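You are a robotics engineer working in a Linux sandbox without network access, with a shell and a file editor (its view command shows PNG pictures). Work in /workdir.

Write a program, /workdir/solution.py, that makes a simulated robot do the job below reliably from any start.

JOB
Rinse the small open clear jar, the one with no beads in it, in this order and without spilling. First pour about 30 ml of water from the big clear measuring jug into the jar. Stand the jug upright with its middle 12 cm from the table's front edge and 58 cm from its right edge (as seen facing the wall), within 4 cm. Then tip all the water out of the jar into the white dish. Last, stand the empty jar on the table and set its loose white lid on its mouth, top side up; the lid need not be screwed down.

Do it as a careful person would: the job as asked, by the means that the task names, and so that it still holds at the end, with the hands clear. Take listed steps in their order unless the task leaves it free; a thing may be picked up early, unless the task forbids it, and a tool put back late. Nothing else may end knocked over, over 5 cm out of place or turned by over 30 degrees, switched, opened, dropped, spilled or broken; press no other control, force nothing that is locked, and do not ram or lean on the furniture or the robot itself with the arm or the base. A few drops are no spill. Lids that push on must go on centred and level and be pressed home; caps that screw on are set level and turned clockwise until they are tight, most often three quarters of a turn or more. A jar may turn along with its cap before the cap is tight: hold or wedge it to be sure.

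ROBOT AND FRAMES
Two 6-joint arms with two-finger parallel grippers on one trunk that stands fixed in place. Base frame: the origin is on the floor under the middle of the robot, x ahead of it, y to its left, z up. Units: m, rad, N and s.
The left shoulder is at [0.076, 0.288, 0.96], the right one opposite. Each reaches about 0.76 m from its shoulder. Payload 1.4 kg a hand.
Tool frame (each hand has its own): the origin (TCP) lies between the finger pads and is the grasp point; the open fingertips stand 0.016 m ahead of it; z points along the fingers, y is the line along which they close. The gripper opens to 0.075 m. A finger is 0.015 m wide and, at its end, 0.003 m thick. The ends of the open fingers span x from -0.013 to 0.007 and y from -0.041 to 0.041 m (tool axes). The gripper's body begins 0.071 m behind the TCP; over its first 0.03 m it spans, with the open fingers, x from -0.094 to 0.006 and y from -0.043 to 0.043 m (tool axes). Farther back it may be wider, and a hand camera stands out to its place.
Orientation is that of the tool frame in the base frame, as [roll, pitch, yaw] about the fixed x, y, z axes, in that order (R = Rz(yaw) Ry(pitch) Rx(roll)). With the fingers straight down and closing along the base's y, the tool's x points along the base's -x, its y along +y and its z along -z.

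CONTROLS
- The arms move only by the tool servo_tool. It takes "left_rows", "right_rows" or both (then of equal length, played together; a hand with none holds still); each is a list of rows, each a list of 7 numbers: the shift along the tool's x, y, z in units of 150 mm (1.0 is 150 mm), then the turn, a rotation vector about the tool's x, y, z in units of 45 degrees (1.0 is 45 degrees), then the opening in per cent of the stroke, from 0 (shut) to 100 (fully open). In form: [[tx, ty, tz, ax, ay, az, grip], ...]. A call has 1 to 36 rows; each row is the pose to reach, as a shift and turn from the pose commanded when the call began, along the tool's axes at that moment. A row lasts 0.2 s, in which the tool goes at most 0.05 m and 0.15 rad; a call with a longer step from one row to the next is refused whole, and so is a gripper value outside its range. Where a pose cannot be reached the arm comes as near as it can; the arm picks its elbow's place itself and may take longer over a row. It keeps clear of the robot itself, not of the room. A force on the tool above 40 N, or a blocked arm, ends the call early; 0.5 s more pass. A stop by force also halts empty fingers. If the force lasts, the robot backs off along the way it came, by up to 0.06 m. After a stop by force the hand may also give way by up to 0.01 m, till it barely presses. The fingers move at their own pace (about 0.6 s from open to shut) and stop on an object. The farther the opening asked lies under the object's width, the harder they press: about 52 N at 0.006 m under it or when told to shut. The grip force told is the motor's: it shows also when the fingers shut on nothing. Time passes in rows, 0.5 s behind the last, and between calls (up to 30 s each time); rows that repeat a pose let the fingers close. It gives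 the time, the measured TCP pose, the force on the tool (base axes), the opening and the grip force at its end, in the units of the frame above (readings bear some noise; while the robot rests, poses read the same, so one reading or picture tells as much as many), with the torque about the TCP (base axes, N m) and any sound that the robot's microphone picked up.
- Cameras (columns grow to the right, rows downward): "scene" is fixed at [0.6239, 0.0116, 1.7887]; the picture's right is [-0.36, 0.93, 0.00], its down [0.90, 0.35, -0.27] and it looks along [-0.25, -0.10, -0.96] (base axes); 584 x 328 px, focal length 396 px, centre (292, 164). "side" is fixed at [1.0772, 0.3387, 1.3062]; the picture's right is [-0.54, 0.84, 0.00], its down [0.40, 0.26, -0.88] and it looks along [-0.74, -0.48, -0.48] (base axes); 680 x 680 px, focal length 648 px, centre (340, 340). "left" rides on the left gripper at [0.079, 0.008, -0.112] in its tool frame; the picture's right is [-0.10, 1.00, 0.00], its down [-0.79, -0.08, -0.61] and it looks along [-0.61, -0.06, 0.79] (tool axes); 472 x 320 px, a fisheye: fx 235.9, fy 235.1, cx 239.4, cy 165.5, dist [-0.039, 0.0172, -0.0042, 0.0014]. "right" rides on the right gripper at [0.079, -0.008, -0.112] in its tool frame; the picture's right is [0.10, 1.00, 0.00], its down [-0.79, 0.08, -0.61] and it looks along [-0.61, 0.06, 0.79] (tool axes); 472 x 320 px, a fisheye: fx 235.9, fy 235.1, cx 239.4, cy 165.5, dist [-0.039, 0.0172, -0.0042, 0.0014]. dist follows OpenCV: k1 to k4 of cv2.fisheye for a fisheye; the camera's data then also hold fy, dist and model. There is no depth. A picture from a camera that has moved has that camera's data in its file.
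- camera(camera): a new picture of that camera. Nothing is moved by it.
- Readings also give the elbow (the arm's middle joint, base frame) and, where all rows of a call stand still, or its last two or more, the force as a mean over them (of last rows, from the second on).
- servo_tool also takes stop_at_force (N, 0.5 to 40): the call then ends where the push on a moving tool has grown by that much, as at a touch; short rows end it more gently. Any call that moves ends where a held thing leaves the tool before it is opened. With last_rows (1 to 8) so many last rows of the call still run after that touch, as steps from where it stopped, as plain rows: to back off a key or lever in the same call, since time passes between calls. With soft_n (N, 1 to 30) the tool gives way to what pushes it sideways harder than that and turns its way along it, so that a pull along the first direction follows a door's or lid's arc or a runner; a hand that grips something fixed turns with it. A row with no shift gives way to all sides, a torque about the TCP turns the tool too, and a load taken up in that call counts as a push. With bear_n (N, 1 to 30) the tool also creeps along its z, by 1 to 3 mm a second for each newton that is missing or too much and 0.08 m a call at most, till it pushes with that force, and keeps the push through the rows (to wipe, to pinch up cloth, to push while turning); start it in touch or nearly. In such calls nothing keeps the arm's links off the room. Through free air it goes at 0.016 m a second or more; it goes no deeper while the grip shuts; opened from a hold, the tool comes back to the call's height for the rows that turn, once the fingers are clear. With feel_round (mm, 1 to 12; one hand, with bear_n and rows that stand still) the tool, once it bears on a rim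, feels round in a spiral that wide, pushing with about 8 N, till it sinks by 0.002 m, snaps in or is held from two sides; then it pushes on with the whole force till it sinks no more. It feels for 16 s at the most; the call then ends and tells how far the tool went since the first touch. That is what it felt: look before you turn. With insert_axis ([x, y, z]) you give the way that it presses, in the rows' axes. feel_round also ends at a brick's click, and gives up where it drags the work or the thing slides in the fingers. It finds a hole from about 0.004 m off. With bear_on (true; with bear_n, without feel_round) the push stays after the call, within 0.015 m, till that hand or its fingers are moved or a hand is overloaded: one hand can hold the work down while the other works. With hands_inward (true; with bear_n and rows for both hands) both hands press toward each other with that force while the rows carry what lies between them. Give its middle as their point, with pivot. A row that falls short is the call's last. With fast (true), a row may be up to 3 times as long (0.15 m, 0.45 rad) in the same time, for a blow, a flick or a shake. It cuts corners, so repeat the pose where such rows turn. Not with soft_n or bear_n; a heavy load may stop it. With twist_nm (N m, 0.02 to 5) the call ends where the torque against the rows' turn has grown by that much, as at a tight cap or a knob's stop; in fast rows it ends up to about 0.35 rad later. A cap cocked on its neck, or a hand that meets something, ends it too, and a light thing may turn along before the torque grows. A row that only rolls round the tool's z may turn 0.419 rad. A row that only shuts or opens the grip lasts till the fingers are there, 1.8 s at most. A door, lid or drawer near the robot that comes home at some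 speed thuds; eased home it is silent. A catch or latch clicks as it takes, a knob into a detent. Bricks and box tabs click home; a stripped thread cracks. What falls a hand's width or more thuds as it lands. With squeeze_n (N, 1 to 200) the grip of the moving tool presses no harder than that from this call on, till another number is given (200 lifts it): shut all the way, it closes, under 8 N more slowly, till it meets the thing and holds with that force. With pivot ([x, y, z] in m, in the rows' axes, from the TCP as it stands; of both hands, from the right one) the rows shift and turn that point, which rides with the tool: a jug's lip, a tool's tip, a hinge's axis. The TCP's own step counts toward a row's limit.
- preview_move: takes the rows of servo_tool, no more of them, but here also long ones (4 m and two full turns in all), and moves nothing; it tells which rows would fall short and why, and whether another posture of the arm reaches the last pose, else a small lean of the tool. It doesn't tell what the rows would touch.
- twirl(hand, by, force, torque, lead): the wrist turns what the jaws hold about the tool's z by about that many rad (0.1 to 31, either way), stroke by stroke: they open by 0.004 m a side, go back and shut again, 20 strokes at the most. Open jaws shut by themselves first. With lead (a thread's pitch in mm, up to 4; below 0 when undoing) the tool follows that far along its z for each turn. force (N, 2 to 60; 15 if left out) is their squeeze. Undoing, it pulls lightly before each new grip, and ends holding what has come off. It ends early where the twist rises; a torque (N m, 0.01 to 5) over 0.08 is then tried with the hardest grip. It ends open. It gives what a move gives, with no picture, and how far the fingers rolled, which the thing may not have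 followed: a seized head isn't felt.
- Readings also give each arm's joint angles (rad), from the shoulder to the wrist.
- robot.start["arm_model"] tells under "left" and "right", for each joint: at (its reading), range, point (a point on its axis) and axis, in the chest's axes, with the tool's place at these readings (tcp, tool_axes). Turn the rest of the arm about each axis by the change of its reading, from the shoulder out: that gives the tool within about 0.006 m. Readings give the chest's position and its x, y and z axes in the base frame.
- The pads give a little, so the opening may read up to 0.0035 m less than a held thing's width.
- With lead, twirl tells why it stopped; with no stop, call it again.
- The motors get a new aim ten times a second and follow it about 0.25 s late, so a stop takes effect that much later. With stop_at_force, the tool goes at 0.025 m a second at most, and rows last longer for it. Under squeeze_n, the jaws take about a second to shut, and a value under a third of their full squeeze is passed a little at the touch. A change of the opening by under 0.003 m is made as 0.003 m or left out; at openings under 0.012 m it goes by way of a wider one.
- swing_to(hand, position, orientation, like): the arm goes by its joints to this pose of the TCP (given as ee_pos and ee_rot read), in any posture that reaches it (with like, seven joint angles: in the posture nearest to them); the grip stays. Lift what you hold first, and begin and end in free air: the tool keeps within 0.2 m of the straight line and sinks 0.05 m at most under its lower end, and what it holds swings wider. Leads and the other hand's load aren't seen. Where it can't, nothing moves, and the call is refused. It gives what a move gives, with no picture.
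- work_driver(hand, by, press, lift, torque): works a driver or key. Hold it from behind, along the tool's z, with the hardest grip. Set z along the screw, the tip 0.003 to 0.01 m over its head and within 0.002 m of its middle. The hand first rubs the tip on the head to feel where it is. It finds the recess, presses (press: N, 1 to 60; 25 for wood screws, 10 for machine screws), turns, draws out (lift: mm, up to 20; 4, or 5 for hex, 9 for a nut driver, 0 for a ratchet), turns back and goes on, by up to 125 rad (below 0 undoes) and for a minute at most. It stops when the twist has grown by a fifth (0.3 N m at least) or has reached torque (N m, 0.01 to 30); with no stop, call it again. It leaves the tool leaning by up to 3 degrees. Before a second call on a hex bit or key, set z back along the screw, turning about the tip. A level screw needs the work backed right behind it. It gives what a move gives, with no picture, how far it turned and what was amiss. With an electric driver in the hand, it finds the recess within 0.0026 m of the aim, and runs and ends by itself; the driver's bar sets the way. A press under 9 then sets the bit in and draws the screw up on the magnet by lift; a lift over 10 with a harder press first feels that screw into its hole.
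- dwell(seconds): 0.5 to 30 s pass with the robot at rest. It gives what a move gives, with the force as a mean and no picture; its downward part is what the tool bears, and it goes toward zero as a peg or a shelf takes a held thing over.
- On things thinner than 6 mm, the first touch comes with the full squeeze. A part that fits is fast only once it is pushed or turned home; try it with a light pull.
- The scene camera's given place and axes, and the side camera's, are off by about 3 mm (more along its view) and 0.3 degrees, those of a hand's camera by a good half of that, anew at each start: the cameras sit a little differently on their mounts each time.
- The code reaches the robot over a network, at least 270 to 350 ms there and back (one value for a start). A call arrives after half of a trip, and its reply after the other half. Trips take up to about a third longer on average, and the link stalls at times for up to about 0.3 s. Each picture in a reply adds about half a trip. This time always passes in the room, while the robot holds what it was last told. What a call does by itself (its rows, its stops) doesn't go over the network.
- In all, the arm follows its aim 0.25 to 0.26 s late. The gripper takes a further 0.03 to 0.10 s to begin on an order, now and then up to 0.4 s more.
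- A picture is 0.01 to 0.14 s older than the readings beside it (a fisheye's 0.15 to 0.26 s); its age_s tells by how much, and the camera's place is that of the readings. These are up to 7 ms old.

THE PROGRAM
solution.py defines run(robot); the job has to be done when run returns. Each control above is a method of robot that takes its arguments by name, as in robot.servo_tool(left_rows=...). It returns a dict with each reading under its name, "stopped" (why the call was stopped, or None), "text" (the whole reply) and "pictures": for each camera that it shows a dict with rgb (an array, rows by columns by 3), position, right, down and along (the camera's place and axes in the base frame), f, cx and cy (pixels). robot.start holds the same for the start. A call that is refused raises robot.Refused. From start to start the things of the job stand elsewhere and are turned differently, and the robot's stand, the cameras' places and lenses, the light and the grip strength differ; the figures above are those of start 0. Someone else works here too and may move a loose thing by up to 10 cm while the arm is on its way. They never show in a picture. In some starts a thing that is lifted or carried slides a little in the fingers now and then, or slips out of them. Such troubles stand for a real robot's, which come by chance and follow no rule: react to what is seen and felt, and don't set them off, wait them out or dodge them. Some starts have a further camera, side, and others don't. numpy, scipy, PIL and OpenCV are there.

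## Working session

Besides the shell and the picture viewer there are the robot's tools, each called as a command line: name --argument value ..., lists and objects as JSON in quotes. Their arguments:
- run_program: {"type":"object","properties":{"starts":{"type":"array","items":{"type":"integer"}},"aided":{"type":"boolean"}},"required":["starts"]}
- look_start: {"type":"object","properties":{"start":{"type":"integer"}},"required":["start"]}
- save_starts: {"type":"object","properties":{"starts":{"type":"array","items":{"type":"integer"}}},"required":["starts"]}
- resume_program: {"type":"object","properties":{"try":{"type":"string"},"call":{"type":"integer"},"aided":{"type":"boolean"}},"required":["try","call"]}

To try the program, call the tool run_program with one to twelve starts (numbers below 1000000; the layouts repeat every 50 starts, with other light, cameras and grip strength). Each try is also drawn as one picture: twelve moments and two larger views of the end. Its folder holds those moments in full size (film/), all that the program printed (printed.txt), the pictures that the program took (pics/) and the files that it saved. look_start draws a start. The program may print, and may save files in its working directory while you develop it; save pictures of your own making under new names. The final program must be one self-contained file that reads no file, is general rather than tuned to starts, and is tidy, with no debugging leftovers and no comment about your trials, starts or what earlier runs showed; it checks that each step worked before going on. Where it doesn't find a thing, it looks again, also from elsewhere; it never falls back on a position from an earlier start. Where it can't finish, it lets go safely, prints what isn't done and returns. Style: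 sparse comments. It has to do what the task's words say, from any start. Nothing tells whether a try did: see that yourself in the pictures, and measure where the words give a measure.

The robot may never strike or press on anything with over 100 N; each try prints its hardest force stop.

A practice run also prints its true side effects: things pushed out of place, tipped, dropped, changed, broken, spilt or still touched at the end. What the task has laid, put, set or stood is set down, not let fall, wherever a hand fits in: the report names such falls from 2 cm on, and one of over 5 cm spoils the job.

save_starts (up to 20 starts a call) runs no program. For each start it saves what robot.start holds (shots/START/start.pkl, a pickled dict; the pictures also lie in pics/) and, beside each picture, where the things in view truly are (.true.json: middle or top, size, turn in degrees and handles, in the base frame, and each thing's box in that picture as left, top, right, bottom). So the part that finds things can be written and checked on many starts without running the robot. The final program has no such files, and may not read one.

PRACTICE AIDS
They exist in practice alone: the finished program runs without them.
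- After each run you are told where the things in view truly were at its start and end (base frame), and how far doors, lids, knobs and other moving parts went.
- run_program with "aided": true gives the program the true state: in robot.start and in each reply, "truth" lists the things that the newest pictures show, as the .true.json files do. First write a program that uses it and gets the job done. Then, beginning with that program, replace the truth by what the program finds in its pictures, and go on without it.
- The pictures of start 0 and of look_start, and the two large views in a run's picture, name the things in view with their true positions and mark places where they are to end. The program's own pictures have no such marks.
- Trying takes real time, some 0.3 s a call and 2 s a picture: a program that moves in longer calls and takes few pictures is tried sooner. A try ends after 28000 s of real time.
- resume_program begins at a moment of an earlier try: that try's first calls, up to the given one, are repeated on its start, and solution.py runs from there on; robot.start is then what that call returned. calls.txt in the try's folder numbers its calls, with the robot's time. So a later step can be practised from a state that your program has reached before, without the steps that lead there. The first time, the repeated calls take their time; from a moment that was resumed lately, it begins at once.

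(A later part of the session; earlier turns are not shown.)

```bash
cd /workdir; cat parts/f_plan.py parts/g_grip.py; cat dev/hooks.py dev/common.py
```

```text
# ---------------------------------------------------------------- planning

# Upright cylinders (thing, shift along its x, radius, height) that stand for the things.
POSTS = {"jug": ("jug", 0.0, 0.059, 0.146), "spout": ("jug", 0.055, 0.018, 0.146), "handle": ("jug", -0.083, 0.019, 0.141),
         "jar": ("jar", 0.0, 0.024, 0.058), "lid": ("lid", 0.0, 0.023, 0.012), "dish": ("dish", 0.0, 0.041, 0.024)}
WHOLE_JUG = ("jug", "spout", "handle")
CELL, WORK_DEPTH, WORK_WIDTH = 0.004, 0.42, 1.0
CLUTTER_HEIGHT, CRUISE_Z = 0.025, TABLE_Z + 0.14
MOUNT_FRONT, MOUNT_TOP = 0.18, 0.885


def eased(t):
    t = np.clip(t, 0, 1)
    return t * t * (3 - 2 * t)


class Table:
    """The table's edges, its clutter, and the poses of the job's things that stand on it."""

    def __init__(self):
        self.things, self.front, self.right = {}, 0.0, 0.0
        self.to_clutter = np.ones((2, 2), np.float32)

    def spots(self, step):
        return vec(*combinations(self.front + np.arange(0.015, WORK_DEPTH, step), np.arange(0, WORK_WIDTH, step) - WORK_WIDTH / 2), TABLE_Z)

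    def posts(self, skip=()):
        return np.array([[*apply(self.things[thing], X * along)[:2], radius, TABLE_Z + height]
                         for name, (thing, along, radius, height) in POSTS.items()
                         if name not in skip and thing in self.things] + [[9, 9, 0, 0]])

    def map_clutter(self, view):
        cells = vec(*np.meshgrid(self.front + np.arange(150) * CELL, self.right + np.arange(360) * CELL), TABLE_Z)
        *colour, clear = view.read(view.project(cells), 0.8)
        levels = np.uint8((np.dstack([50 * colour[0], 128 + 150 * colour[1], 128 + 150 * colour[2]]) - [30, 0, 0]).clip(0, 255))
        odd = (cv2.absdiff(levels, cv2.medianBlur(levels, 41)).max(-1) > 11) & (cells[..., 0] > self.front + 0.03)
        eye = place(view.at)
        for x, y, radius, top in self.posts()[:-1]:
            for z in np.linspace(TABLE_Z, top, 4):
                grow = (eye[2] - TABLE_Z) / (eye[2] - z)
                odd[norm(cells - eye - (vec(x, y, z) - eye) * grow) < radius * grow + 0.015] = False
        self.to_clutter = CELL * cv2.distanceTransform(np.uint8(~odd & (clear > 0.5)), cv2.DIST_L2, 5)

    def bare(self, points):
        return sample(self.to_clutter, (points[..., :2] - [self.front, self.right]) / CELL)

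    def room(self, points, skip=()):
        """Free radius on the table round these points."""
        posts = self.posts(skip)
        things = (norm(points[..., None, :2] - posts[:, :2]) - posts[:, 2]).min(-1)
        return np.min([things, self.bare(points), points[..., 0] - self.front], 0)


class Planner:
    """Rates poses and paths: an ease of 1 is roomy, one under 0 hits something or is out of reach."""

    def __init__(self, arms, table):
        self.arms, self.table = arms, table

    def gap(self, arm, centres, radii, skip):
        posts = self.table.posts(skip)
        aside = norm(centres[..., None, :2] - posts[:, :2]) - posts[:, 2]
        above = centres[..., 2:] - posts[:, 3]
        things = (np.hypot(aside.clip(0), above.clip(0)) + np.maximum(aside, above).clip(None, 0)).min(-1)
        height = centres[..., 2] - TABLE_Z
        clutter = np.maximum(height - CLUTTER_HEIGHT, self.table.bare(centres)) + 0.022
        mount = np.maximum(centres[..., 0] - MOUNT_FRONT, centres[..., 2] - MOUNT_TOP)
        gaps = [things, height + 0.014, clutter, mount]
        for other in self.arms:
            if other is not arm and other.side not in skip:
                others, sizes = other.balls(other.q)
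                near = np.sqrt(((centres ** 2).sum(-1)[..., None] - 2 * centres @ others.T + (others ** 2).sum(-1)).clip(0))
                gaps.append((near - sizes).min(-1) - 0.005)
        return (np.min(gaps, 0) - radii).min(-1)

    def ease(self, arm, tools, skip=(), opening=None, load=None):
        q = arm.solve(tools)
        ease = (margin(q) / 0.25).clip(None, 1)
        near = ease > -0.5
        if near.any():
            ease[near] = np.minimum(ease[near], self.gap(arm, *arm.balls(q[near], opening, load), skip) / 0.02)
        return ease

    def viewpoint(self, arm, target, distance, sight, azimuth, elevation):
        """A free pose from which the hand's camera sees the target along `sight`, looking about that way."""
        yaw, lean, farther = combinations(np.arange(-180, 180, 8) * RAD, np.arange(-16, 57, 8) * RAD, (0, 0.03, 0.07))
        rot = aim(yaw, lean)
        rays = rot @ unit(np.array(sight))
        tools = pose(target - (distance + farther[:, None]) * rays - rot @ CAMERA_AT, rot)
        wanted = heading(azimuth) * np.cos(elevation) - UP * np.sin(elevation)
        return tools[np.argmax(2 * self.ease(arm, tools, opening=0).clip(None, 0.7) - norm(rays - wanted) - 4 * farther)]

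    def route(self, arm, goal, skip):
        """Loads are carried low and over the table, so that a slip does little harm; an empty hand travels high."""
        start, t = arm.target, np.linspace(0, 1, 32)
        share = eased((t - 0.12) / 0.76)
        middle = arm.load[:, :3].mean(0) if arm.holds else np.zeros(3)
        direct = arm.pose_at(arm.goal + share[:, None] * (arm.solve(goal) - arm.goal)) @ pose(middle)
        if arm.holds:
            direct = between(start @ pose(middle), goal @ pose(middle), share)
            either_way = pose(place(direct), about(UP, np.outer([0, 2, -2], np.pi * share)) @ axes(direct))
            direct = either_way[np.argmin(np.abs(arm.solve(either_way @ pose(-middle))[..., 5]).max(1).clip(2))]
        aside = heading(bearing(place(direct[-1]) - place(direct[0])) + np.pi / 2)
        humps = np.sin(np.outer([1, 2], np.pi * share))
        lifts = np.stack([eased(t / 0.25) * (1 - share), eased((1 - t) / 0.25) * share])
        cruise = 0 if arm.holds or apart(start, goal) < 0.05 else (CRUISE_Z - np.array([start[2, 3], goal[2, 3]])).clip(0)

        def paths(x):
            shift = (x[:, :2] @ humps)[..., None] * aside + ((cruise + x[:, 2:4].clip(0)) @ lifts)[..., None] * UP
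            return pose(place(direct) + shift, about(UP, x[:, 4:] * humps[0]) @ axes(direct))

        def ease(x):
            ease = self.ease(arm, paths(x) @ pose(-middle), skip, max(arm.width, arm.opening))
            return ease - np.minimum(0, ease[:, :1]) * (t < 0.3)

        def rate(x):
            points, eases = place(paths(x)), ease(x)
            risk = 10 * points[..., 2] + 20 * (self.table.front + 0.04 - points[..., 0]).clip(0) if arm.holds else 0
            cost = (((1 - eases) ** 2 + risk).mean(1) + 0.6 * norm(np.diff(points, axis=1)).sum(1) + 0.1 * np.abs(x[:, 4]))
            return 0.4 * eases.min(1) + 5 * (eases.min(1) - 0.2).clip(None, 0) - cost

        best = np.zeros(5)
        if ease(best[None]).min() < 0.8:
            best, _ = maximise(rate, best, [0.07, 0.03, 0.04, 0.04, 0.35], 7, 54)
        return arm.solve(paths(best[None])[0] @ pose(-middle)), ease(best[None]).min()

    def go(self, arm, goal, skip=()):
        path, ease = self.route(arm, goal, skip)
        if ease < -1e-6:
            raise Trouble("no free way for the %s arm" % arm.side)
        arm.run(path, 0.09 if arm.holds else 0.18)


# ------------------------------------------------------- grips and motions

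class Grip:
    """Ways to hold a thing: `poses` of the tool in its frame, each reached from `up` above and `back` behind."""

    def __init__(self, thing, poses, up, back, opening, squeeze, widths, touches):
        self.thing, self.poses, self.up, self.back = thing, poses, up, back
        self.opening, self.squeeze, self.widths, self.touches = opening, squeeze, widths, touches

    def before(self, tools):
        return shifted(tools, UP * self.up - self.back * heading(bearing(tools[..., :3, 2])))

    def ease(self, planner, arm, tools, skip=()):
        return planner.ease(arm, np.stack([tools, self.before(tools)]), self.touches + skip, self.opening, LOADS[None]).min(0)


def rim_poses():
    side, way, lean = combinations(np.array([-138, -90, 90, 138]) * RAD, (1, -1), np.array([15, 30, 45]) * RAD)
    return pose(rot=about(UP, side)) @ pose(vec(0.0555, way * 0.007, 0.119), about(Y, 3 * RAD) @ aim(way * 90 * RAD, lean))


def round_poses(height, leans, reach):
    rot = aim(*combinations(np.arange(-180, 180, 10) * RAD, np.array(leans) * RAD))
    return pose(UP * height - rot @ np.array(reach), rot)


BY_HANDLE = Grip("jug", pose([-0.077, 0, 0.098], aim(0, np.array([79 * RAD]))), 0.014, 0.043, 0.06, 200, (0.014, 0.026), ("handle",))
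BY_RIM = Grip("jug", rim_poses(), 0.06, 0.0, 0.045, 200, (0.002, 0.014), WHOLE_JUG)
JAR_TO_TIP = Grip("jar", round_poses(0.03, [50], [0, 0, 0]), 0.06, 0.03, STROKE, 20, (0.039, 0.048), ("jar",))
JAR_TO_MOVE = Grip("jar", round_poses(0.03, [20, 35, 50], [0, 0, 0]), 0.06, 0.03, STROKE, 20, (0.039, 0.048), ("jar",))
BY_SKIRT = Grip("lid", round_poses(0.003, [20], [0.003, 0, 0.016]), 0.065, 0.0, 0.07, 15, (0.04, 0.048), ("lid",))

JUG_WEIGHT, CARRY_HEIGHT = 6.2, 0.014
JUG_TOE, FIRST_TILT = np.array([0.0505, 0.0, 0.0]), 15 * RAD


def pouring(jar, way, tilt, onset):
    """Poses of the jug: its toe stays low over the table, and from the onset on it tilts about its lip."""
    def rise(angle):
        return (about(Y, angle) @ (JUG_LIP - JUG_TOE))[..., 2]

    share = np.minimum(np.asarray(tilt) / onset, 1)
    toe = CARRY_HEIGHT + (0.069 - rise(onset) - CARRY_HEIGHT) * eased(share)
    lip = jar + heading(way) * (0.005 - 0.04 * (1 - share))[..., None] + UP * (toe + rise(share * onset))[..., None]
    rot = about(UP, way) @ about(Y, tilt)
    return pose(lip - rot @ JUG_LIP, rot)


def tipping(dish, azimuth, spin, drift, rise, tilt):
    """Poses of the jar with its lip over the dish."""
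    way = azimuth + drift * (tilt - 90 * RAD)
    rot = about(UP, way) @ about(Y, tilt)
    height = 0.038 + np.maximum(0.04 / np.tan(np.minimum(tilt, 90 * RAD)), rise * eased((tilt - 70 * RAD) / (50 * RAD)))
    return pose(dish + height[..., None] * UP + 0.003 * heading(way) - rot @ JAR_LIP, rot @ about(UP, spin))

import pickle as _pk, sys as _sys
np.set_printoptions(precision=1,suppress=True,linewidth=200,legacy='1.25')
LOG=[]; TXT=[]; TRUE={}; JOB=[]; CLK=[0]
def say(*a): TXT.append('%d t%.0f '%(len(LOG)-1,CLK[0])+' '.join(str(x) for x in a))
def _where():
    f=_sys._getframe(2); out=[]
    while f:
        if isinstance(f.f_locals.get('self'),Job) and not f.f_code.co_name.startswith('_'): out.append(f.f_code.co_name)
        f=f.f_back
    return '/'.join(out[::-1])
def _jug(t):
    c=np.array(t['centre']); h=np.array(t['handles'][0]); v=c-h
    yaw=np.arctan2(v[1],v[0]); pitch=np.arctan2(-v[2],np.hypot(v[0],v[1]))-np.arctan2(0.0075,0.0805)
    y2=t['yaw']*RAD+np.pi
    if t['tilt']>45 or (t['tilt']==0 and abs(wrap(y2-yaw))<0.03): yaw=y2
    if t['tilt']==0: pitch=0
    rot=about(UP,yaw)@about(Y,pitch)
    return pose(c-rot@[-0.0145,0,0.0725],rot)
def _truth(r):
    if 'truth' not in r: return
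    tb=[t for t in LOG[0][2]['truth'] if t['name']=='work table'][0]['top'][:2]
    for t in r['truth']:
        n={'water jug':'jug','spare bead jar':'jar','jar lid':'lid','sorting dish':'dish'}.get(t['name'])
        if n=='dish' and min(np.linalg.norm(np.array(t['centre'][:2])-tb-o) for o in ([-.07,.33],[.01,.42]))<0.01: continue
        if n:
            p=_jug(t) if n=='jug' else pose(np.array(t['centre'])-UP*dict(jar=.029,lid=.006,dish=.0115)[n])
            if n in TRUE and apart(p,TRUE[n])>0.02 and JOB and n in JOB[0].things and apart(JOB[0].things[n],p)>0.02 and apart(JOB[0].things[n],TRUE[n])<0.015: say('*** MOVED',n,(place(p)-place(TRUE[n]))*1e3)
            TRUE[n]=p; TRUE[n+'_tilt']=t['tilt']
class Spy:
    def __init__(s,r): s._r=r; s.start=r.start; s.Refused=r.Refused; LOG.append(('start',{},r.start,{})); _truth(r.start)
    def __getattr__(s,n):
        f=getattr(s._r,n)
        def g(**kw):
            r=f(**kw); CLK[0]=r.get('clock',CLK[0]); nt={'where':_where()}
            if JOB:
                nt['things']={k:v.copy() for k,v in JOB[0].things.items()}; nt['level']=JOB[0].level
                nt['arms']={a.side:dict(q=a.q.copy(),goal=a.goal.copy(),skew=a.skew.copy(),bias=a.bias.copy(),held=a.held.copy(),holds=a.holds,weight=a.weight,tool=a.tool,reading=a.reading,width=a.width) for a in JOB[0].arms}
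            LOG.append((n,kw,r,nt)); _truth(r)
            if 'out of reach' in r.get('text','') or r.get('stopped'): say('!!',r.get('stopped'),nt['where'])
            for l in r.get('text','').split('\n'):
                if 'sound' in l or 'heard' in l: say('SOUND',l[:100])
            return r
        return g
def _wrap(cls,name,after):
    f=getattr(cls,name) if cls else globals()[name]
    def g(*a,**k):
        try: out=f(*a,**k)
        except Trouble as e:
            if not hasattr(e,'said'): e.said=1; say('TROUBLE in',name,':',e)
            raise
        after(out,*a,**k); return out
    setattr(cls,name,g) if cls else globals().__setitem__(name,g)
def _err(n,p): return (place(p)-place(TRUE[n]))*1e3 if n in TRUE else place(p)*1e3
_init=Job.__init__
def _i(s,r): _init(s,r); JOB.append(s)
Job.__init__=_i
_SC=[0]
_wrap(None,'locate',lambda o,*a:_SC.__setitem__(0,o[1]))
_FIT=[]
_wrap(None,'fit',lambda o,*a:_FIT.append(round(float(o[1]),2)))
def _fits(): o=list(_FIT); _FIT.clear(); return o
_wrap(Job,'prepare',lambda o,s:say('skew',s.left.skew[3:]/RAD,s.right.skew[3:]/RAD,'edges %.3f %.3f'%(s.table.front,s.table.right)))
_wrap(Job,'survey',lambda o,s,v:say('survey',{k:_err(k,p).round().tolist() for k,p in s.things.items()}))
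_wrap(Job,'confirm',lambda o,s,n,v:say('confirm',n,o,'%.2f'%_SC[0],_err(n,s.things[n])))
_wrap(Job,'look_at_jug',lambda o,s,*a:say('jug',_err('jug',s.things['jug']),'yaw %.1f'%(wrap(yaw_of(s.things['jug'])-(yaw_of(TRUE['jug']) if TRUE else 0))/RAD),'level %.4f onset %.1f'%(s.level,brimming_tilt(s.level)/RAD)))
_wrap(Job,'lift',lambda o,s,arm,g:say('lift',g.thing,arm.side,'w %.4f'%arm.width,'weight %.1f'%arm.weight,'track',(place(arm.tool)-place(arm.target))*1e3))
_wrap(Job,'set_down',lambda o,s,arm,w:say('set_down',place(w)*1e3))
_wrap(Job,'reach_for',lambda o,s,arm,g,*a:say('reach',g.thing,'track',(place(arm.tool)-place(arm.target))*1e3))
def _wj(o,s,*a):
    J=s.right.tool@s.right.held; t='tilt %.1f'%(np.arccos(J[2,2])/RAD)
    if TRUE: t+=' true %.1f lip err %s true lip-jar %s'%(np.arccos(TRUE['jug'][2,2])/RAD,(apply(J,JUG_LIP)-apply(TRUE['jug'],JUG_LIP))*1e3,(apply(TRUE['jug'],JUG_LIP)-place(TRUE['jar']))@about(UP,bearing(place(TRUE['jar'])-BASES['right']))*1e3)
    say('watch_jug',_fits(),t)
_wrap(Job,'watch_jug',_wj)
def _w(o,*a):
    s=JOB[0]; t=''
    if s.right.holds: t='tilt %.1f goal %.1f'%(np.arccos((s.right.tool@s.right.held)[2,2])/RAD,np.arccos((s.right.target@s.right.held)[2,2])/RAD)+(' true %.1f %s'%(np.arccos(TRUE['jug'][2,2])/RAD,(apply(TRUE['jug'],JUG_LIP)-place(TRUE['jar']))@about(UP,bearing(place(TRUE['jar'])-BASES['right']))*1e3) if TRUE else '')
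    say('ml %.1f'%o,t)
_wrap(None,'water_in_jar',_w)
_wrap(Job,'lid_seen',lambda o,s,*a:say('lid_seen',_fits(),_err('lid',o),'tilt %.1f'%(np.arccos(min(1,o[2,2]))/RAD)))
_wrap(Job,'set_lid',lambda o,s,*a:say('set_lid jar',_err('jar',s.things['jar'])))
for _n in ('fill','stand_jug','empty','cap','recover','turn_jug','move_jar'): _wrap(Job,_n,lambda o,s,n=_n:say('== end',n))
_run=run
def run(robot):
    try: _run(Spy(robot))
    finally:
        _pk.dump(LOG,open('log.pkl','wb')); open('log.txt','w').write('\n'.join(TXT)+'\n')
import pickle,json,glob,os,sys
for f in sorted(glob.glob('/workdir/parts/*.py')): exec(compile(open(f).read(),f,'exec'))
np.set_printoptions(legacy='1.25')
np.set_printoptions(precision=4,suppress=True,linewidth=180)
STARTS=sorted(int(x) for x in os.listdir('/workdir/shots') if os.path.exists(f'/workdir/shots/{x}/start.pkl'))
def load(s):
    d=pickle.load(open(f'/workdir/shots/{s}/start.pkl','rb')); T={}
    for f in glob.glob(f'/workdir/shots/{s}/pics/*.true.json'):
        for t in json.load(open(f))['things']:
            if t['name']=='sorting dish': T.setdefault('dishes',[]).append(t)
            else: T[t['name']]=t
    tb=np.array(T['work table']['top'][:2])
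    T['sorting dish']=[t for t in T['dishes'] if min(np.linalg.norm(np.array(t['centre'][:2])-tb-o) for o in ([-.07,.33],[.01,.42]))>0.01][0]
    return d,T
def big(rgb,k): return cv2.resize(np.ascontiguousarray(rgb[:,:,::-1]),None,fx=k,fy=k,interpolation=cv2.INTER_CUBIC)
def dots(im,uv,k,col=(0,0,255),r=1,off=(0,0)):
    for u,v in np.asarray(uv).reshape(-1,2):
        if abs(u)<5000 and abs(v)<5000: cv2.circle(im,(int(round(((u-off[0]+0.5)*k-0.5)*8)),int(round(((v-off[1]+0.5)*k-0.5)*8))),int(r*8),col,-1,cv2.LINE_AA,3)
def grid(ims,nc,f='/workdir/dev/m.png'):
    H=max(i.shape[0] for i in ims); W=max(i.shape[1] for i in ims)
    ims=[cv2.copyMakeBorder(i if i.ndim==3 else cv2.cvtColor(i,cv2.COLOR_GRAY2BGR),0,H-i.shape[0],0,W-i.shape[1],0) for i in ims]
    while len(ims)%nc: ims.append(ims[0]*0)
    cv2.imwrite(f,np.vstack([np.hstack(ims[i:i+nc]) for i in range(0,len(ims),nc)]))
def label(im,t): cv2.putText(im,str(t),(4,16),0,0.5,(0,255,255),1); return im
def runlog(n): return pickle.load(open(glob.glob(f'/workdir/runs/{int(n):03d}_*')[0]+'/log.pkl','rb'))
def runlog(n,s='*'): return pickle.load(open(glob.glob(f'/workdir/runs/{int(n):03d}_start{s}')[0]+'/log.pkl','rb'))
def tool_of(r,side): return pose(r[side+'_ee_pos'],Rotation.from_euler('xyz',r[side+'_ee_rot']).as_matrix())
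def tr(r,name,L=None):
    c=[t for t in r.get('truth',[]) if t['name']==name]
    if name=='sorting dish':
        tb=[t for t in (L[0][2] if L else r)['truth'] if t['name']=='work table'][0]['top'][:2]
        c=[t for t in c if min(np.linalg.norm(np.array(t['centre'][:2])-tb-o) for o in ([-.07,.33],[.01,.42]))>0.01]
    return c[0] if c else None
def moves(L,side):
    C=tool_of(L[0][2],side); q=joints(side,C); out=[]
    for i,(n,kw,r,nt) in enumerate(L):
        if n!='servo_tool': continue
        rows=kw.get(side+'_rows'); qn=joints(side,tool_of(r,side))
        if rows:
            path=[joints(side,C@pose(np.array(w[:3])*0.15,turn(np.array(w[3:6])*np.pi/4))) for w in rows]
            w=rows[-1]; C=C@pose(np.array(w[:3])*0.15,turn(np.array(w[3:6])*np.pi/4))
            out.append((i,np.array(path),q,qn))
        q=qn
    return out

def ring(radius,z,n=36): a=np.arange(n)*2*np.pi/n; return vec(radius*np.cos(a),radius*np.sin(a),z)
class Fake:
    def __init__(s,st): s.start=st
def arm_of(r,side,skew=None):
    A=Arm(Fake(r),side)
    if skew is not None: A.calibrate(skew)
    return A
def views(L,cam,skew=None):
    out=[]; last=L[0][2]
    for i,(n,kw,r,nt) in enumerate(L):
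        if 'left_ee_pos' in r: last=r
        if cam in r.get('pictures',{}): out.append((i,View(r['pictures'][cam],arm_of(last,cam,skew) if cam in('left','right') else None),r))
    return out

def jug_of(t):
    c=np.array(t['centre']); h=np.array(t['handles'][0]); v=c-h
    yaw=np.arctan2(v[1],v[0]); pitch=np.arctan2(-v[2],np.hypot(v[0],v[1]))-np.arctan2(0.0075,0.0805)
    y2=t['yaw']*RAD+np.pi
    if t['tilt']>45 or (t['tilt']==0 and abs(wrap(y2-yaw))<0.03): yaw=y2
    if t['tilt']==0: pitch=0
    rot=about(UP,yaw)@about(Y,pitch)
    return pose(c-rot@[-0.0145,0,0.0725],rot)
def things_of(T):
    return dict(jug=jug_of(T['water jug']),**{k:standing(*T[n]['centre'][:2]) for k,n in(('jar','spare bead jar'),('lid','jar lid'),('dish','sorting dish')) if n in T})
def plot(series,xr,yr,size=(400,160),title=''):
    im=np.full((size[1],size[0],3),255,'u1'); f=lambda x,y: np.stack([(np.asarray(x)-xr[0])/(xr[1]-xr[0])*size[0],(1-(np.asarray(y)-yr[0])/(yr[1]-yr[0]))*size[1]],-1).clip(-5000,5000).astype(np.int32)
    cv2.polylines(im,[f([0,0],yr)],False,(200,200,200)); cv2.polylines(im,[f(xr,[0,0])],False,(200,200,200))
    for x,y,col in series: cv2.polylines(im,[f(x,y)],False,col,1,cv2.LINE_AA)
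    cv2.rectangle(im,(0,0),(size[0]-1,size[1]-1),(0,0,0)); cv2.putText(im,str(title),(4,14),0,0.45,(0,0,0),1); return im
COL={'left':(0,160,0),'right':(255,0,0),'scene':(0,0,255)}

def logview(L,i):
    n,kw,r,nt=L[i]; cam=kw['camera']; arms={}
    for side,a in nt['arms'].items():
        A=arm_of(L[0][2],side,a['skew']); A.q=a['q']; A.reading=a['reading']; A.width=a['width']; A.holds=a['holds']; A.held=a['held']; arms[side]=A
    v=View(r['pictures'][cam],arms.get(cam))
    for side,A in arms.items():
        if side!=cam: v.mask_balls(*A.balls(A.q,load=LOADS[None]))
    v.arms=arms; v.nt=nt; return v
NAMES={'jug':'water jug','jar':'spare bead jar','lid':'jar lid','dish':'sorting dish'}
def true_at(L,i,n):
    for j in range(i,-1,-1):
        t=tr(L[j][2],NAMES[n],L)
        if t: return jug_of(t) if n=='jug' else pose(np.array(t['centre'])-UP*dict(jar=.029,lid=.006,dish=.0115)[n])
def cams(L,where): return [i for i,(n,kw,r,nt) in enumerate(L) if n=='camera' and nt['where'].endswith(where+'/see')]
def draw_jug(im,v,P,k,c,off=(0,0)):
    eyes=apply(inv(P),place(v.at))[None]; h=np.linspace(0.005,0.135,20)
    for pts in(jug_ring(np.array(JUG_HEIGHT),np.linspace(-np.pi,np.pi,60)),circle(.0505,.002,40),outline(h[:,None]*UP,eyes,jug_radius(h)[:,None]).reshape(-1,3),outline(HANDLE,eyes,np.array([0.005,0.0105,0.005])).reshape(-1,3)):
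        dots(im,v.project(apply(P,pts)),k,c,0.7,off)
```

```bash
cd /workdir; sed -n 1,260p parts/h_job.py
```

```text
# --------------------------------------------------------------------- job

WANTED_ML = 30.0
JUG_FROM_FRONT, JUG_FROM_RIGHT = 0.12, 0.58
FOUND = {"jar": 0.25, "lid": 0.42, "dish": 0.24, "jug": 0.45}
TRIES = 6


def mirrored(arm, x, y, z, yaw, lean):
    side = 1 if arm.side == "left" else -1
    return pose([x, side * y, z], aim(side * yaw * RAD, lean * RAD))


class Job:
    def __init__(self, robot):
        self.robot, self.table = robot, Table()
        self.arms = self.left, self.right = Arm(robot, "left"), Arm(robot, "right")
        self.planner = Planner(self.arms, self.table)
        self.things, self.grips = self.table.things, {}
        self.overview, self.jug_measured, self.level = None, False, USUAL_LEVEL
        self.misses = dict.fromkeys(FOUND, 0)
        self.poured = 0.0

    # Looking

    def see(self, arm=None):
        camera = arm.side if arm else "scene"
        view = View(self.robot.camera(camera=camera)["pictures"][camera], arm)
        for other in self.arms:
            if other is not arm:
                centres, radii = other.balls(other.q, load=LOADS[None])
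                view.mask_balls(centres, radii)
        return view

    def park(self, arm):
        if arm.target[2, 3] < CRUISE_Z:
            arm.rise(CRUISE_Z - arm.target[2, 3])
        arm.opening = 0.0
        self.planner.go(arm, mirrored(arm, 0.2, 0.5, 1.0, 52, 11))

    def prepare(self):
        for arm in self.arms:
            arm.opening, views = 0.0, []
            if arm.target[2, 3] < 0.95:
                arm.move(pose([*place(arm.target)[:2], 0.96], aim(0, 20 * RAD)))
            for stop in ((0.45, 0.28, 0.99, 45, 25), (0.33, 0.3, 0.99, -20, 10), (0.2, 0.5, 1.0, 52, 11)):
                self.planner.go(arm, mirrored(arm, *stop))
                views.append(self.see(arm))
            arm.calibrate(wrist_skew(views))
        for view in views:
            view.at = self.right.pose_at(view.q) @ view.mount
        views.append(self.see())
        front = table_edge(views, vec(0.6, -0.5, TABLE_Z), Y, -X)
        right = front and table_edge(views, vec(0.62 - front, -0.45, TABLE_Z), 0.4 * X, -Y)
        if right is None:
            raise Trouble("the table's edges were not found")
        self.table.front, self.table.right = 0.6 - front, -0.45 - right
        self.survey(views[-1])

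    def survey(self, view):
        """Finds the things from above; what has not moved keeps its finer place."""
        self.overview = view
        for name in FOUND:
            foot, score = locate(name, view, self.table.spots(0.003))
            if score < FOUND[name] or self.misses[name] > 1:
                self.things.pop(name, None)
            elif name not in self.things or apart(self.things[name], pose(foot)) > 0.02:
                self.note(name, view, foot)
        self.table.map_clutter(view)

    def note(self, name, view, foot):
        self.things[name] = pose(foot)
        if name == "jug":
            self.things[name], self.jug_measured = measure_jug([view], [foot])[0], False

    def find(self, name):
        """A thing's pose; where the fixed camera has missed it, the hands look over the table."""
        for y in (0.25, 0.0, -0.25):
            if name not in self.things:
                arm, middle = self.right if y < 0 else self.left, vec(self.table.front + 0.17, y, TABLE_Z)
                self.planner.go(arm, self.planner.viewpoint(arm, middle, 0.38, (-0.7, 0, 0.7), 0, 65 * RAD))
                view, feet = self.see(arm), self.table.spots(0.003)
                foot, score = locate(name, view, feet[np.abs(feet[:, 1] - y) < 0.22])
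                if score > FOUND[name] + 0.08:
                    self.note(name, view, foot)
                self.park(arm)
        if name not in self.things:
            raise Trouble("the %s was not found" % name)
        return self.things[name]

    def confirm(self, name, view):
        """Updates a thing's place from a close view; true if it stands where it was thought to."""
        thought = place(self.things[name])
        for reach, more in ((0.024, 0.0), (0.12, 0.1)):
            foot, score = locate(name, view, spots(thought, reach, 0.003))
            if score > FOUND[name] + more:
                self.things[name], self.misses[name] = pose(foot, axes(self.things[name])), 0
                return norm((foot - thought)[:2]) < 0.022
        self.misses[name] += 1
        raise Trouble("the %s is not where it was" % name)

    def look_at_jug(self, likely_yaw=None):
        arm, views, feet = self.right, [], []
        arm.opening = 0.0
        for side in (1, -1):
            middle = place(self.things["jug"]) + 0.08 * UP
            azimuth = bearing(middle - BASES["right"]) + side * 50 * RAD
            self.planner.go(arm, self.planner.viewpoint(arm, middle, 0.27, (-0.38, 0.42 * side, 0.82), azimuth, 52 * RAD))
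            views.append(self.see(arm))
            if not self.confirm("jug", views[-1]):
                raise Trouble("the jug has been moved")
            feet.append(place(self.things["jug"]))
        if likely_yaw is None:
            foot, score = locate("jug", self.overview, spots(feet[0], 0.024, 0.003))
            if score > FOUND["jug"]:
                views, feet = views + [self.overview], feet + [foot]
        self.things["jug"], self.level = measure_jug(views, feet, likely_yaw)
        self.jug_measured = True

    def check_unmoved(self, name, view):
        foot, score = locate(name, view, spots(place(self.things[name]), 0.12, 0.003))
        if score > FOUND[name] and apart(pose(foot), self.things[name]) > 0.025:
            raise Trouble("the %s has been moved" % name)

    # Picking up and setting down

    def easiest(self, arm, grip, thing):
        tools = thing @ grip.poses
        twist = np.abs(wrap(bearing(tools[:, :3, 2]) - bearing(place(thing) - BASES[arm.side])))
        ease = grip.ease(self.planner, arm, tools)
        best = np.argmax(ease.clip(None, 0.8) - 0.15 * twist)
        return grip.poses[best], ease[best]

    def reach_for(self, arm, grip, grasp=None):
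        """Brings the open hand round the thing, having seen just before that it is there."""
        name, arm.opening = grip.thing, grip.opening
        for _ in range(3):
            chosen = self.easiest(arm, grip, self.things[name])[0] if grasp is None else grasp
            self.planner.go(arm, grip.before(self.things[name] @ chosen), grip.touches if name == "jug" else ())
            if name == "jug":
                self.check_unmoved(name, self.see())
            if name == "jug" or self.confirm(name, self.see(arm)):
                return arm.move(self.things[name] @ chosen, 0.05)
        raise Trouble("the %s does not stay in place" % name)

    def lift(self, arm, grip):
        name = grip.thing
        self.grips[arm] = grip
        arm.grip(0.0, squeeze_n=grip.squeeze)
        if not grip.widths[0] < arm.width < grip.widths[1]:
            self.let_go(arm)
            self.jug_measured &= name != "jug"
            raise Trouble("the fingers missed the %s" % name)
        held = inv(arm.tool) @ self.things.pop(name)
        if grip is not BY_RIM:
            held[1, 3] = 0.0
        arm.holds, arm.held, arm.held_width = name, held, arm.width
        if name == "jug":
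            arm.bear(JUG_WEIGHT)
        arm.rise(CARRY_HEIGHT, 0.04, learn=0)
        if name == "jug":
            arm.weigh()

    def let_go(self, arm):
        grip, arm.holds = self.grips.pop(arm), None
        arm.grip(grip.opening)
        arm.move(grip.before(arm.target), 0.06)

    def set_down(self, arm, where):
        name, end = arm.holds, where @ inv(arm.held)
        self.planner.go(arm, shifted(end, UP * CARRY_HEIGHT))
        arm.move(shifted(end, UP * (0 if arm.weight else -0.003)), 0.03, learn=0)
        if arm.weight:
            arm.bear(0.0)
        self.things[name] = where
        self.let_go(arm)

    def best_stand(self, arm, feet, worth, turn_cost=0.1):
        """Of these places, in any turn, the one where the held thing is best set down."""
        index, yaw = combinations(np.arange(len(feet)), np.arange(-180, 180, 10) * RAD)
        stands = pose(feet[index], about(UP, yaw))
        tools = stands @ inv(arm.held)
        grip = self.grips[arm]
        ease = np.minimum(self.planner.ease(arm, tools), self.planner.ease(arm, grip.before(tools), (), grip.opening, LOADS[None]))
        turned = np.abs(wrap(bearing(tools[:, :3, 1]) - bearing(arm.target[:3, 1])))
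        return stands[np.argmax(2 * ease.clip(None, 0.6) + worth[index] - turn_cost * turned)]

    def put_aside(self, arm):
        feet, now = self.table.spots(0.02), place(arm.target @ arm.held)
        spare = self.table.room(feet) - POSTS[arm.holds][2]
        worth = (spare / 0.02).clip(None, 1) * 2 - 4 * norm((feet - now)[:, :2])
        top = np.argsort(-worth)[:60]
        self.set_down(arm, self.best_stand(arm, feet[top], worth[top]))

    def recover(self):
        for arm in self.arms:
            if arm.holds:
                self.put_aside(arm)
            elif arm in self.grips:
                self.let_go(arm)
            self.park(arm)
        self.survey(self.see())

    # Filling the jar

    @property
    def jug_goal(self):
        return vec(self.table.front + JUG_FROM_FRONT, self.table.right + JUG_FROM_RIGHT, TABLE_Z)

    def handle_ease(self, jugs):
        return BY_HANDLE.ease(self.planner, self.right, jugs @ BY_HANDLE.poses[0], WHOLE_JUG)

    def turn_jug(self):
        """Takes the jug by its rim and stands it so that its handle is easier to take."""
        arm, jug = self.right, self.things["jug"]
        feet = spots(place(jug), 0.12, 0.03)
        feet = feet[(self.table.room(feet, WHOLE_JUG) > 0.066) & (norm(feet - self.jug_goal) > 0.06)]
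        feet = np.concatenate([feet, place(jug)[None]])
        index, by = combinations(np.arange(len(feet)), np.arange(-165, 166, 15) * RAD)
        share = np.linspace(0, 1, 5)[:, None]
        ways = pose(place(jug) + share[..., None] * (feet[index] - place(jug)), about(UP, yaw_of(jug) + share * by))
        askew = np.abs(wrap(yaw_of(ways[-1]) - bearing(feet[index] - BASES["right"])))
        worth = self.handle_ease(ways[-1]).clip(0, 0.7) * 2 - 0.5 * askew - 3 * norm(feet[index] - place(jug)) - 0.1 * np.abs(by)
        options = []
        for grasp in BY_RIM.poses[BY_RIM.ease(self.planner, arm, jug @ BY_RIM.poses) > 0.1]:
            carry = self.planner.ease(arm, shifted(ways @ grasp, UP * CARRY_HEIGHT), WHOLE_JUG, 0.01, load_balls("jug", inv(grasp)))
            ease = np.minimum(carry.min(0), BY_RIM.ease(self.planner, arm, ways[[0, -1]] @ grasp).min(0))
            score = worth + ease.clip(None, 0.6) + 30 * (ease - 0.15).clip(None, 0)
            options.append((score.max(), grasp, ways[-1, np.argmax(score)]))
        if not options:
            raise Trouble("the jug is out of reach")
        _, grasp, stand = max(options, key=lambda option: option[0])
        self.reach_for(arm, BY_RIM, grasp)
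        self.lift(arm, BY_RIM)
        self.jug_measured = False
        self.set_down(arm, stand)
        self.look_at_jug(yaw_of(stand))

    def plan_pouring(self, feet):
        """How well the jar could be filled at these places and then be taken, and which way the spout should point."""
        onset, held = brimming_tilt(self.level), inv(BY_HANDLE.poses[0])
        askew = np.arange(0, 51, 10)[:, None] * RAD
        ways = bearing(feet - BASES["right"]) + askew
        jugs = pouring(feet, ways, np.array([FIRST_TILT, onset / 2, onset, onset + 6 * RAD])[:, None, None], onset)
        pour = self.planner.ease(self.right, jugs @ inv(held), WHOLE_JUG + ("jar", "left"), 0.02, load_balls("jug", held)).min(0)
        pour = np.minimum(pour, (place(jugs[0])[..., 0] - self.table.front) / 0.04) - 0.25 * askew
        take = JAR_TO_TIP.ease(self.planner, self.left, pose(feet)[:, None] @ JAR_TO_TIP.poses[::2], WHOLE_JUG + ("right",)).max(1)
        best = np.argmax(pour, 0), np.arange(len(feet))
        return np.min([pour[best], take, (norm((feet - self.jug_goal)[:, :2]) - 0.09) / 0.03], 0), ways[best]

    def move_jar(self):
        """Stands the jar where it is easier to fill, if there is need and such a place."""
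        foot, feet = place(self.things["jar"]), self.table.spots(0.015)
        now = self.plan_pouring(foot[None])[0][0]
        if now > 0.4:
            return
        feet = feet[(self.table.room(feet, ("jar",)) > 0.042) & (norm(feet - BASES["right"]) < 0.65)]
        ease = self.plan_pouring(feet)[0]
```

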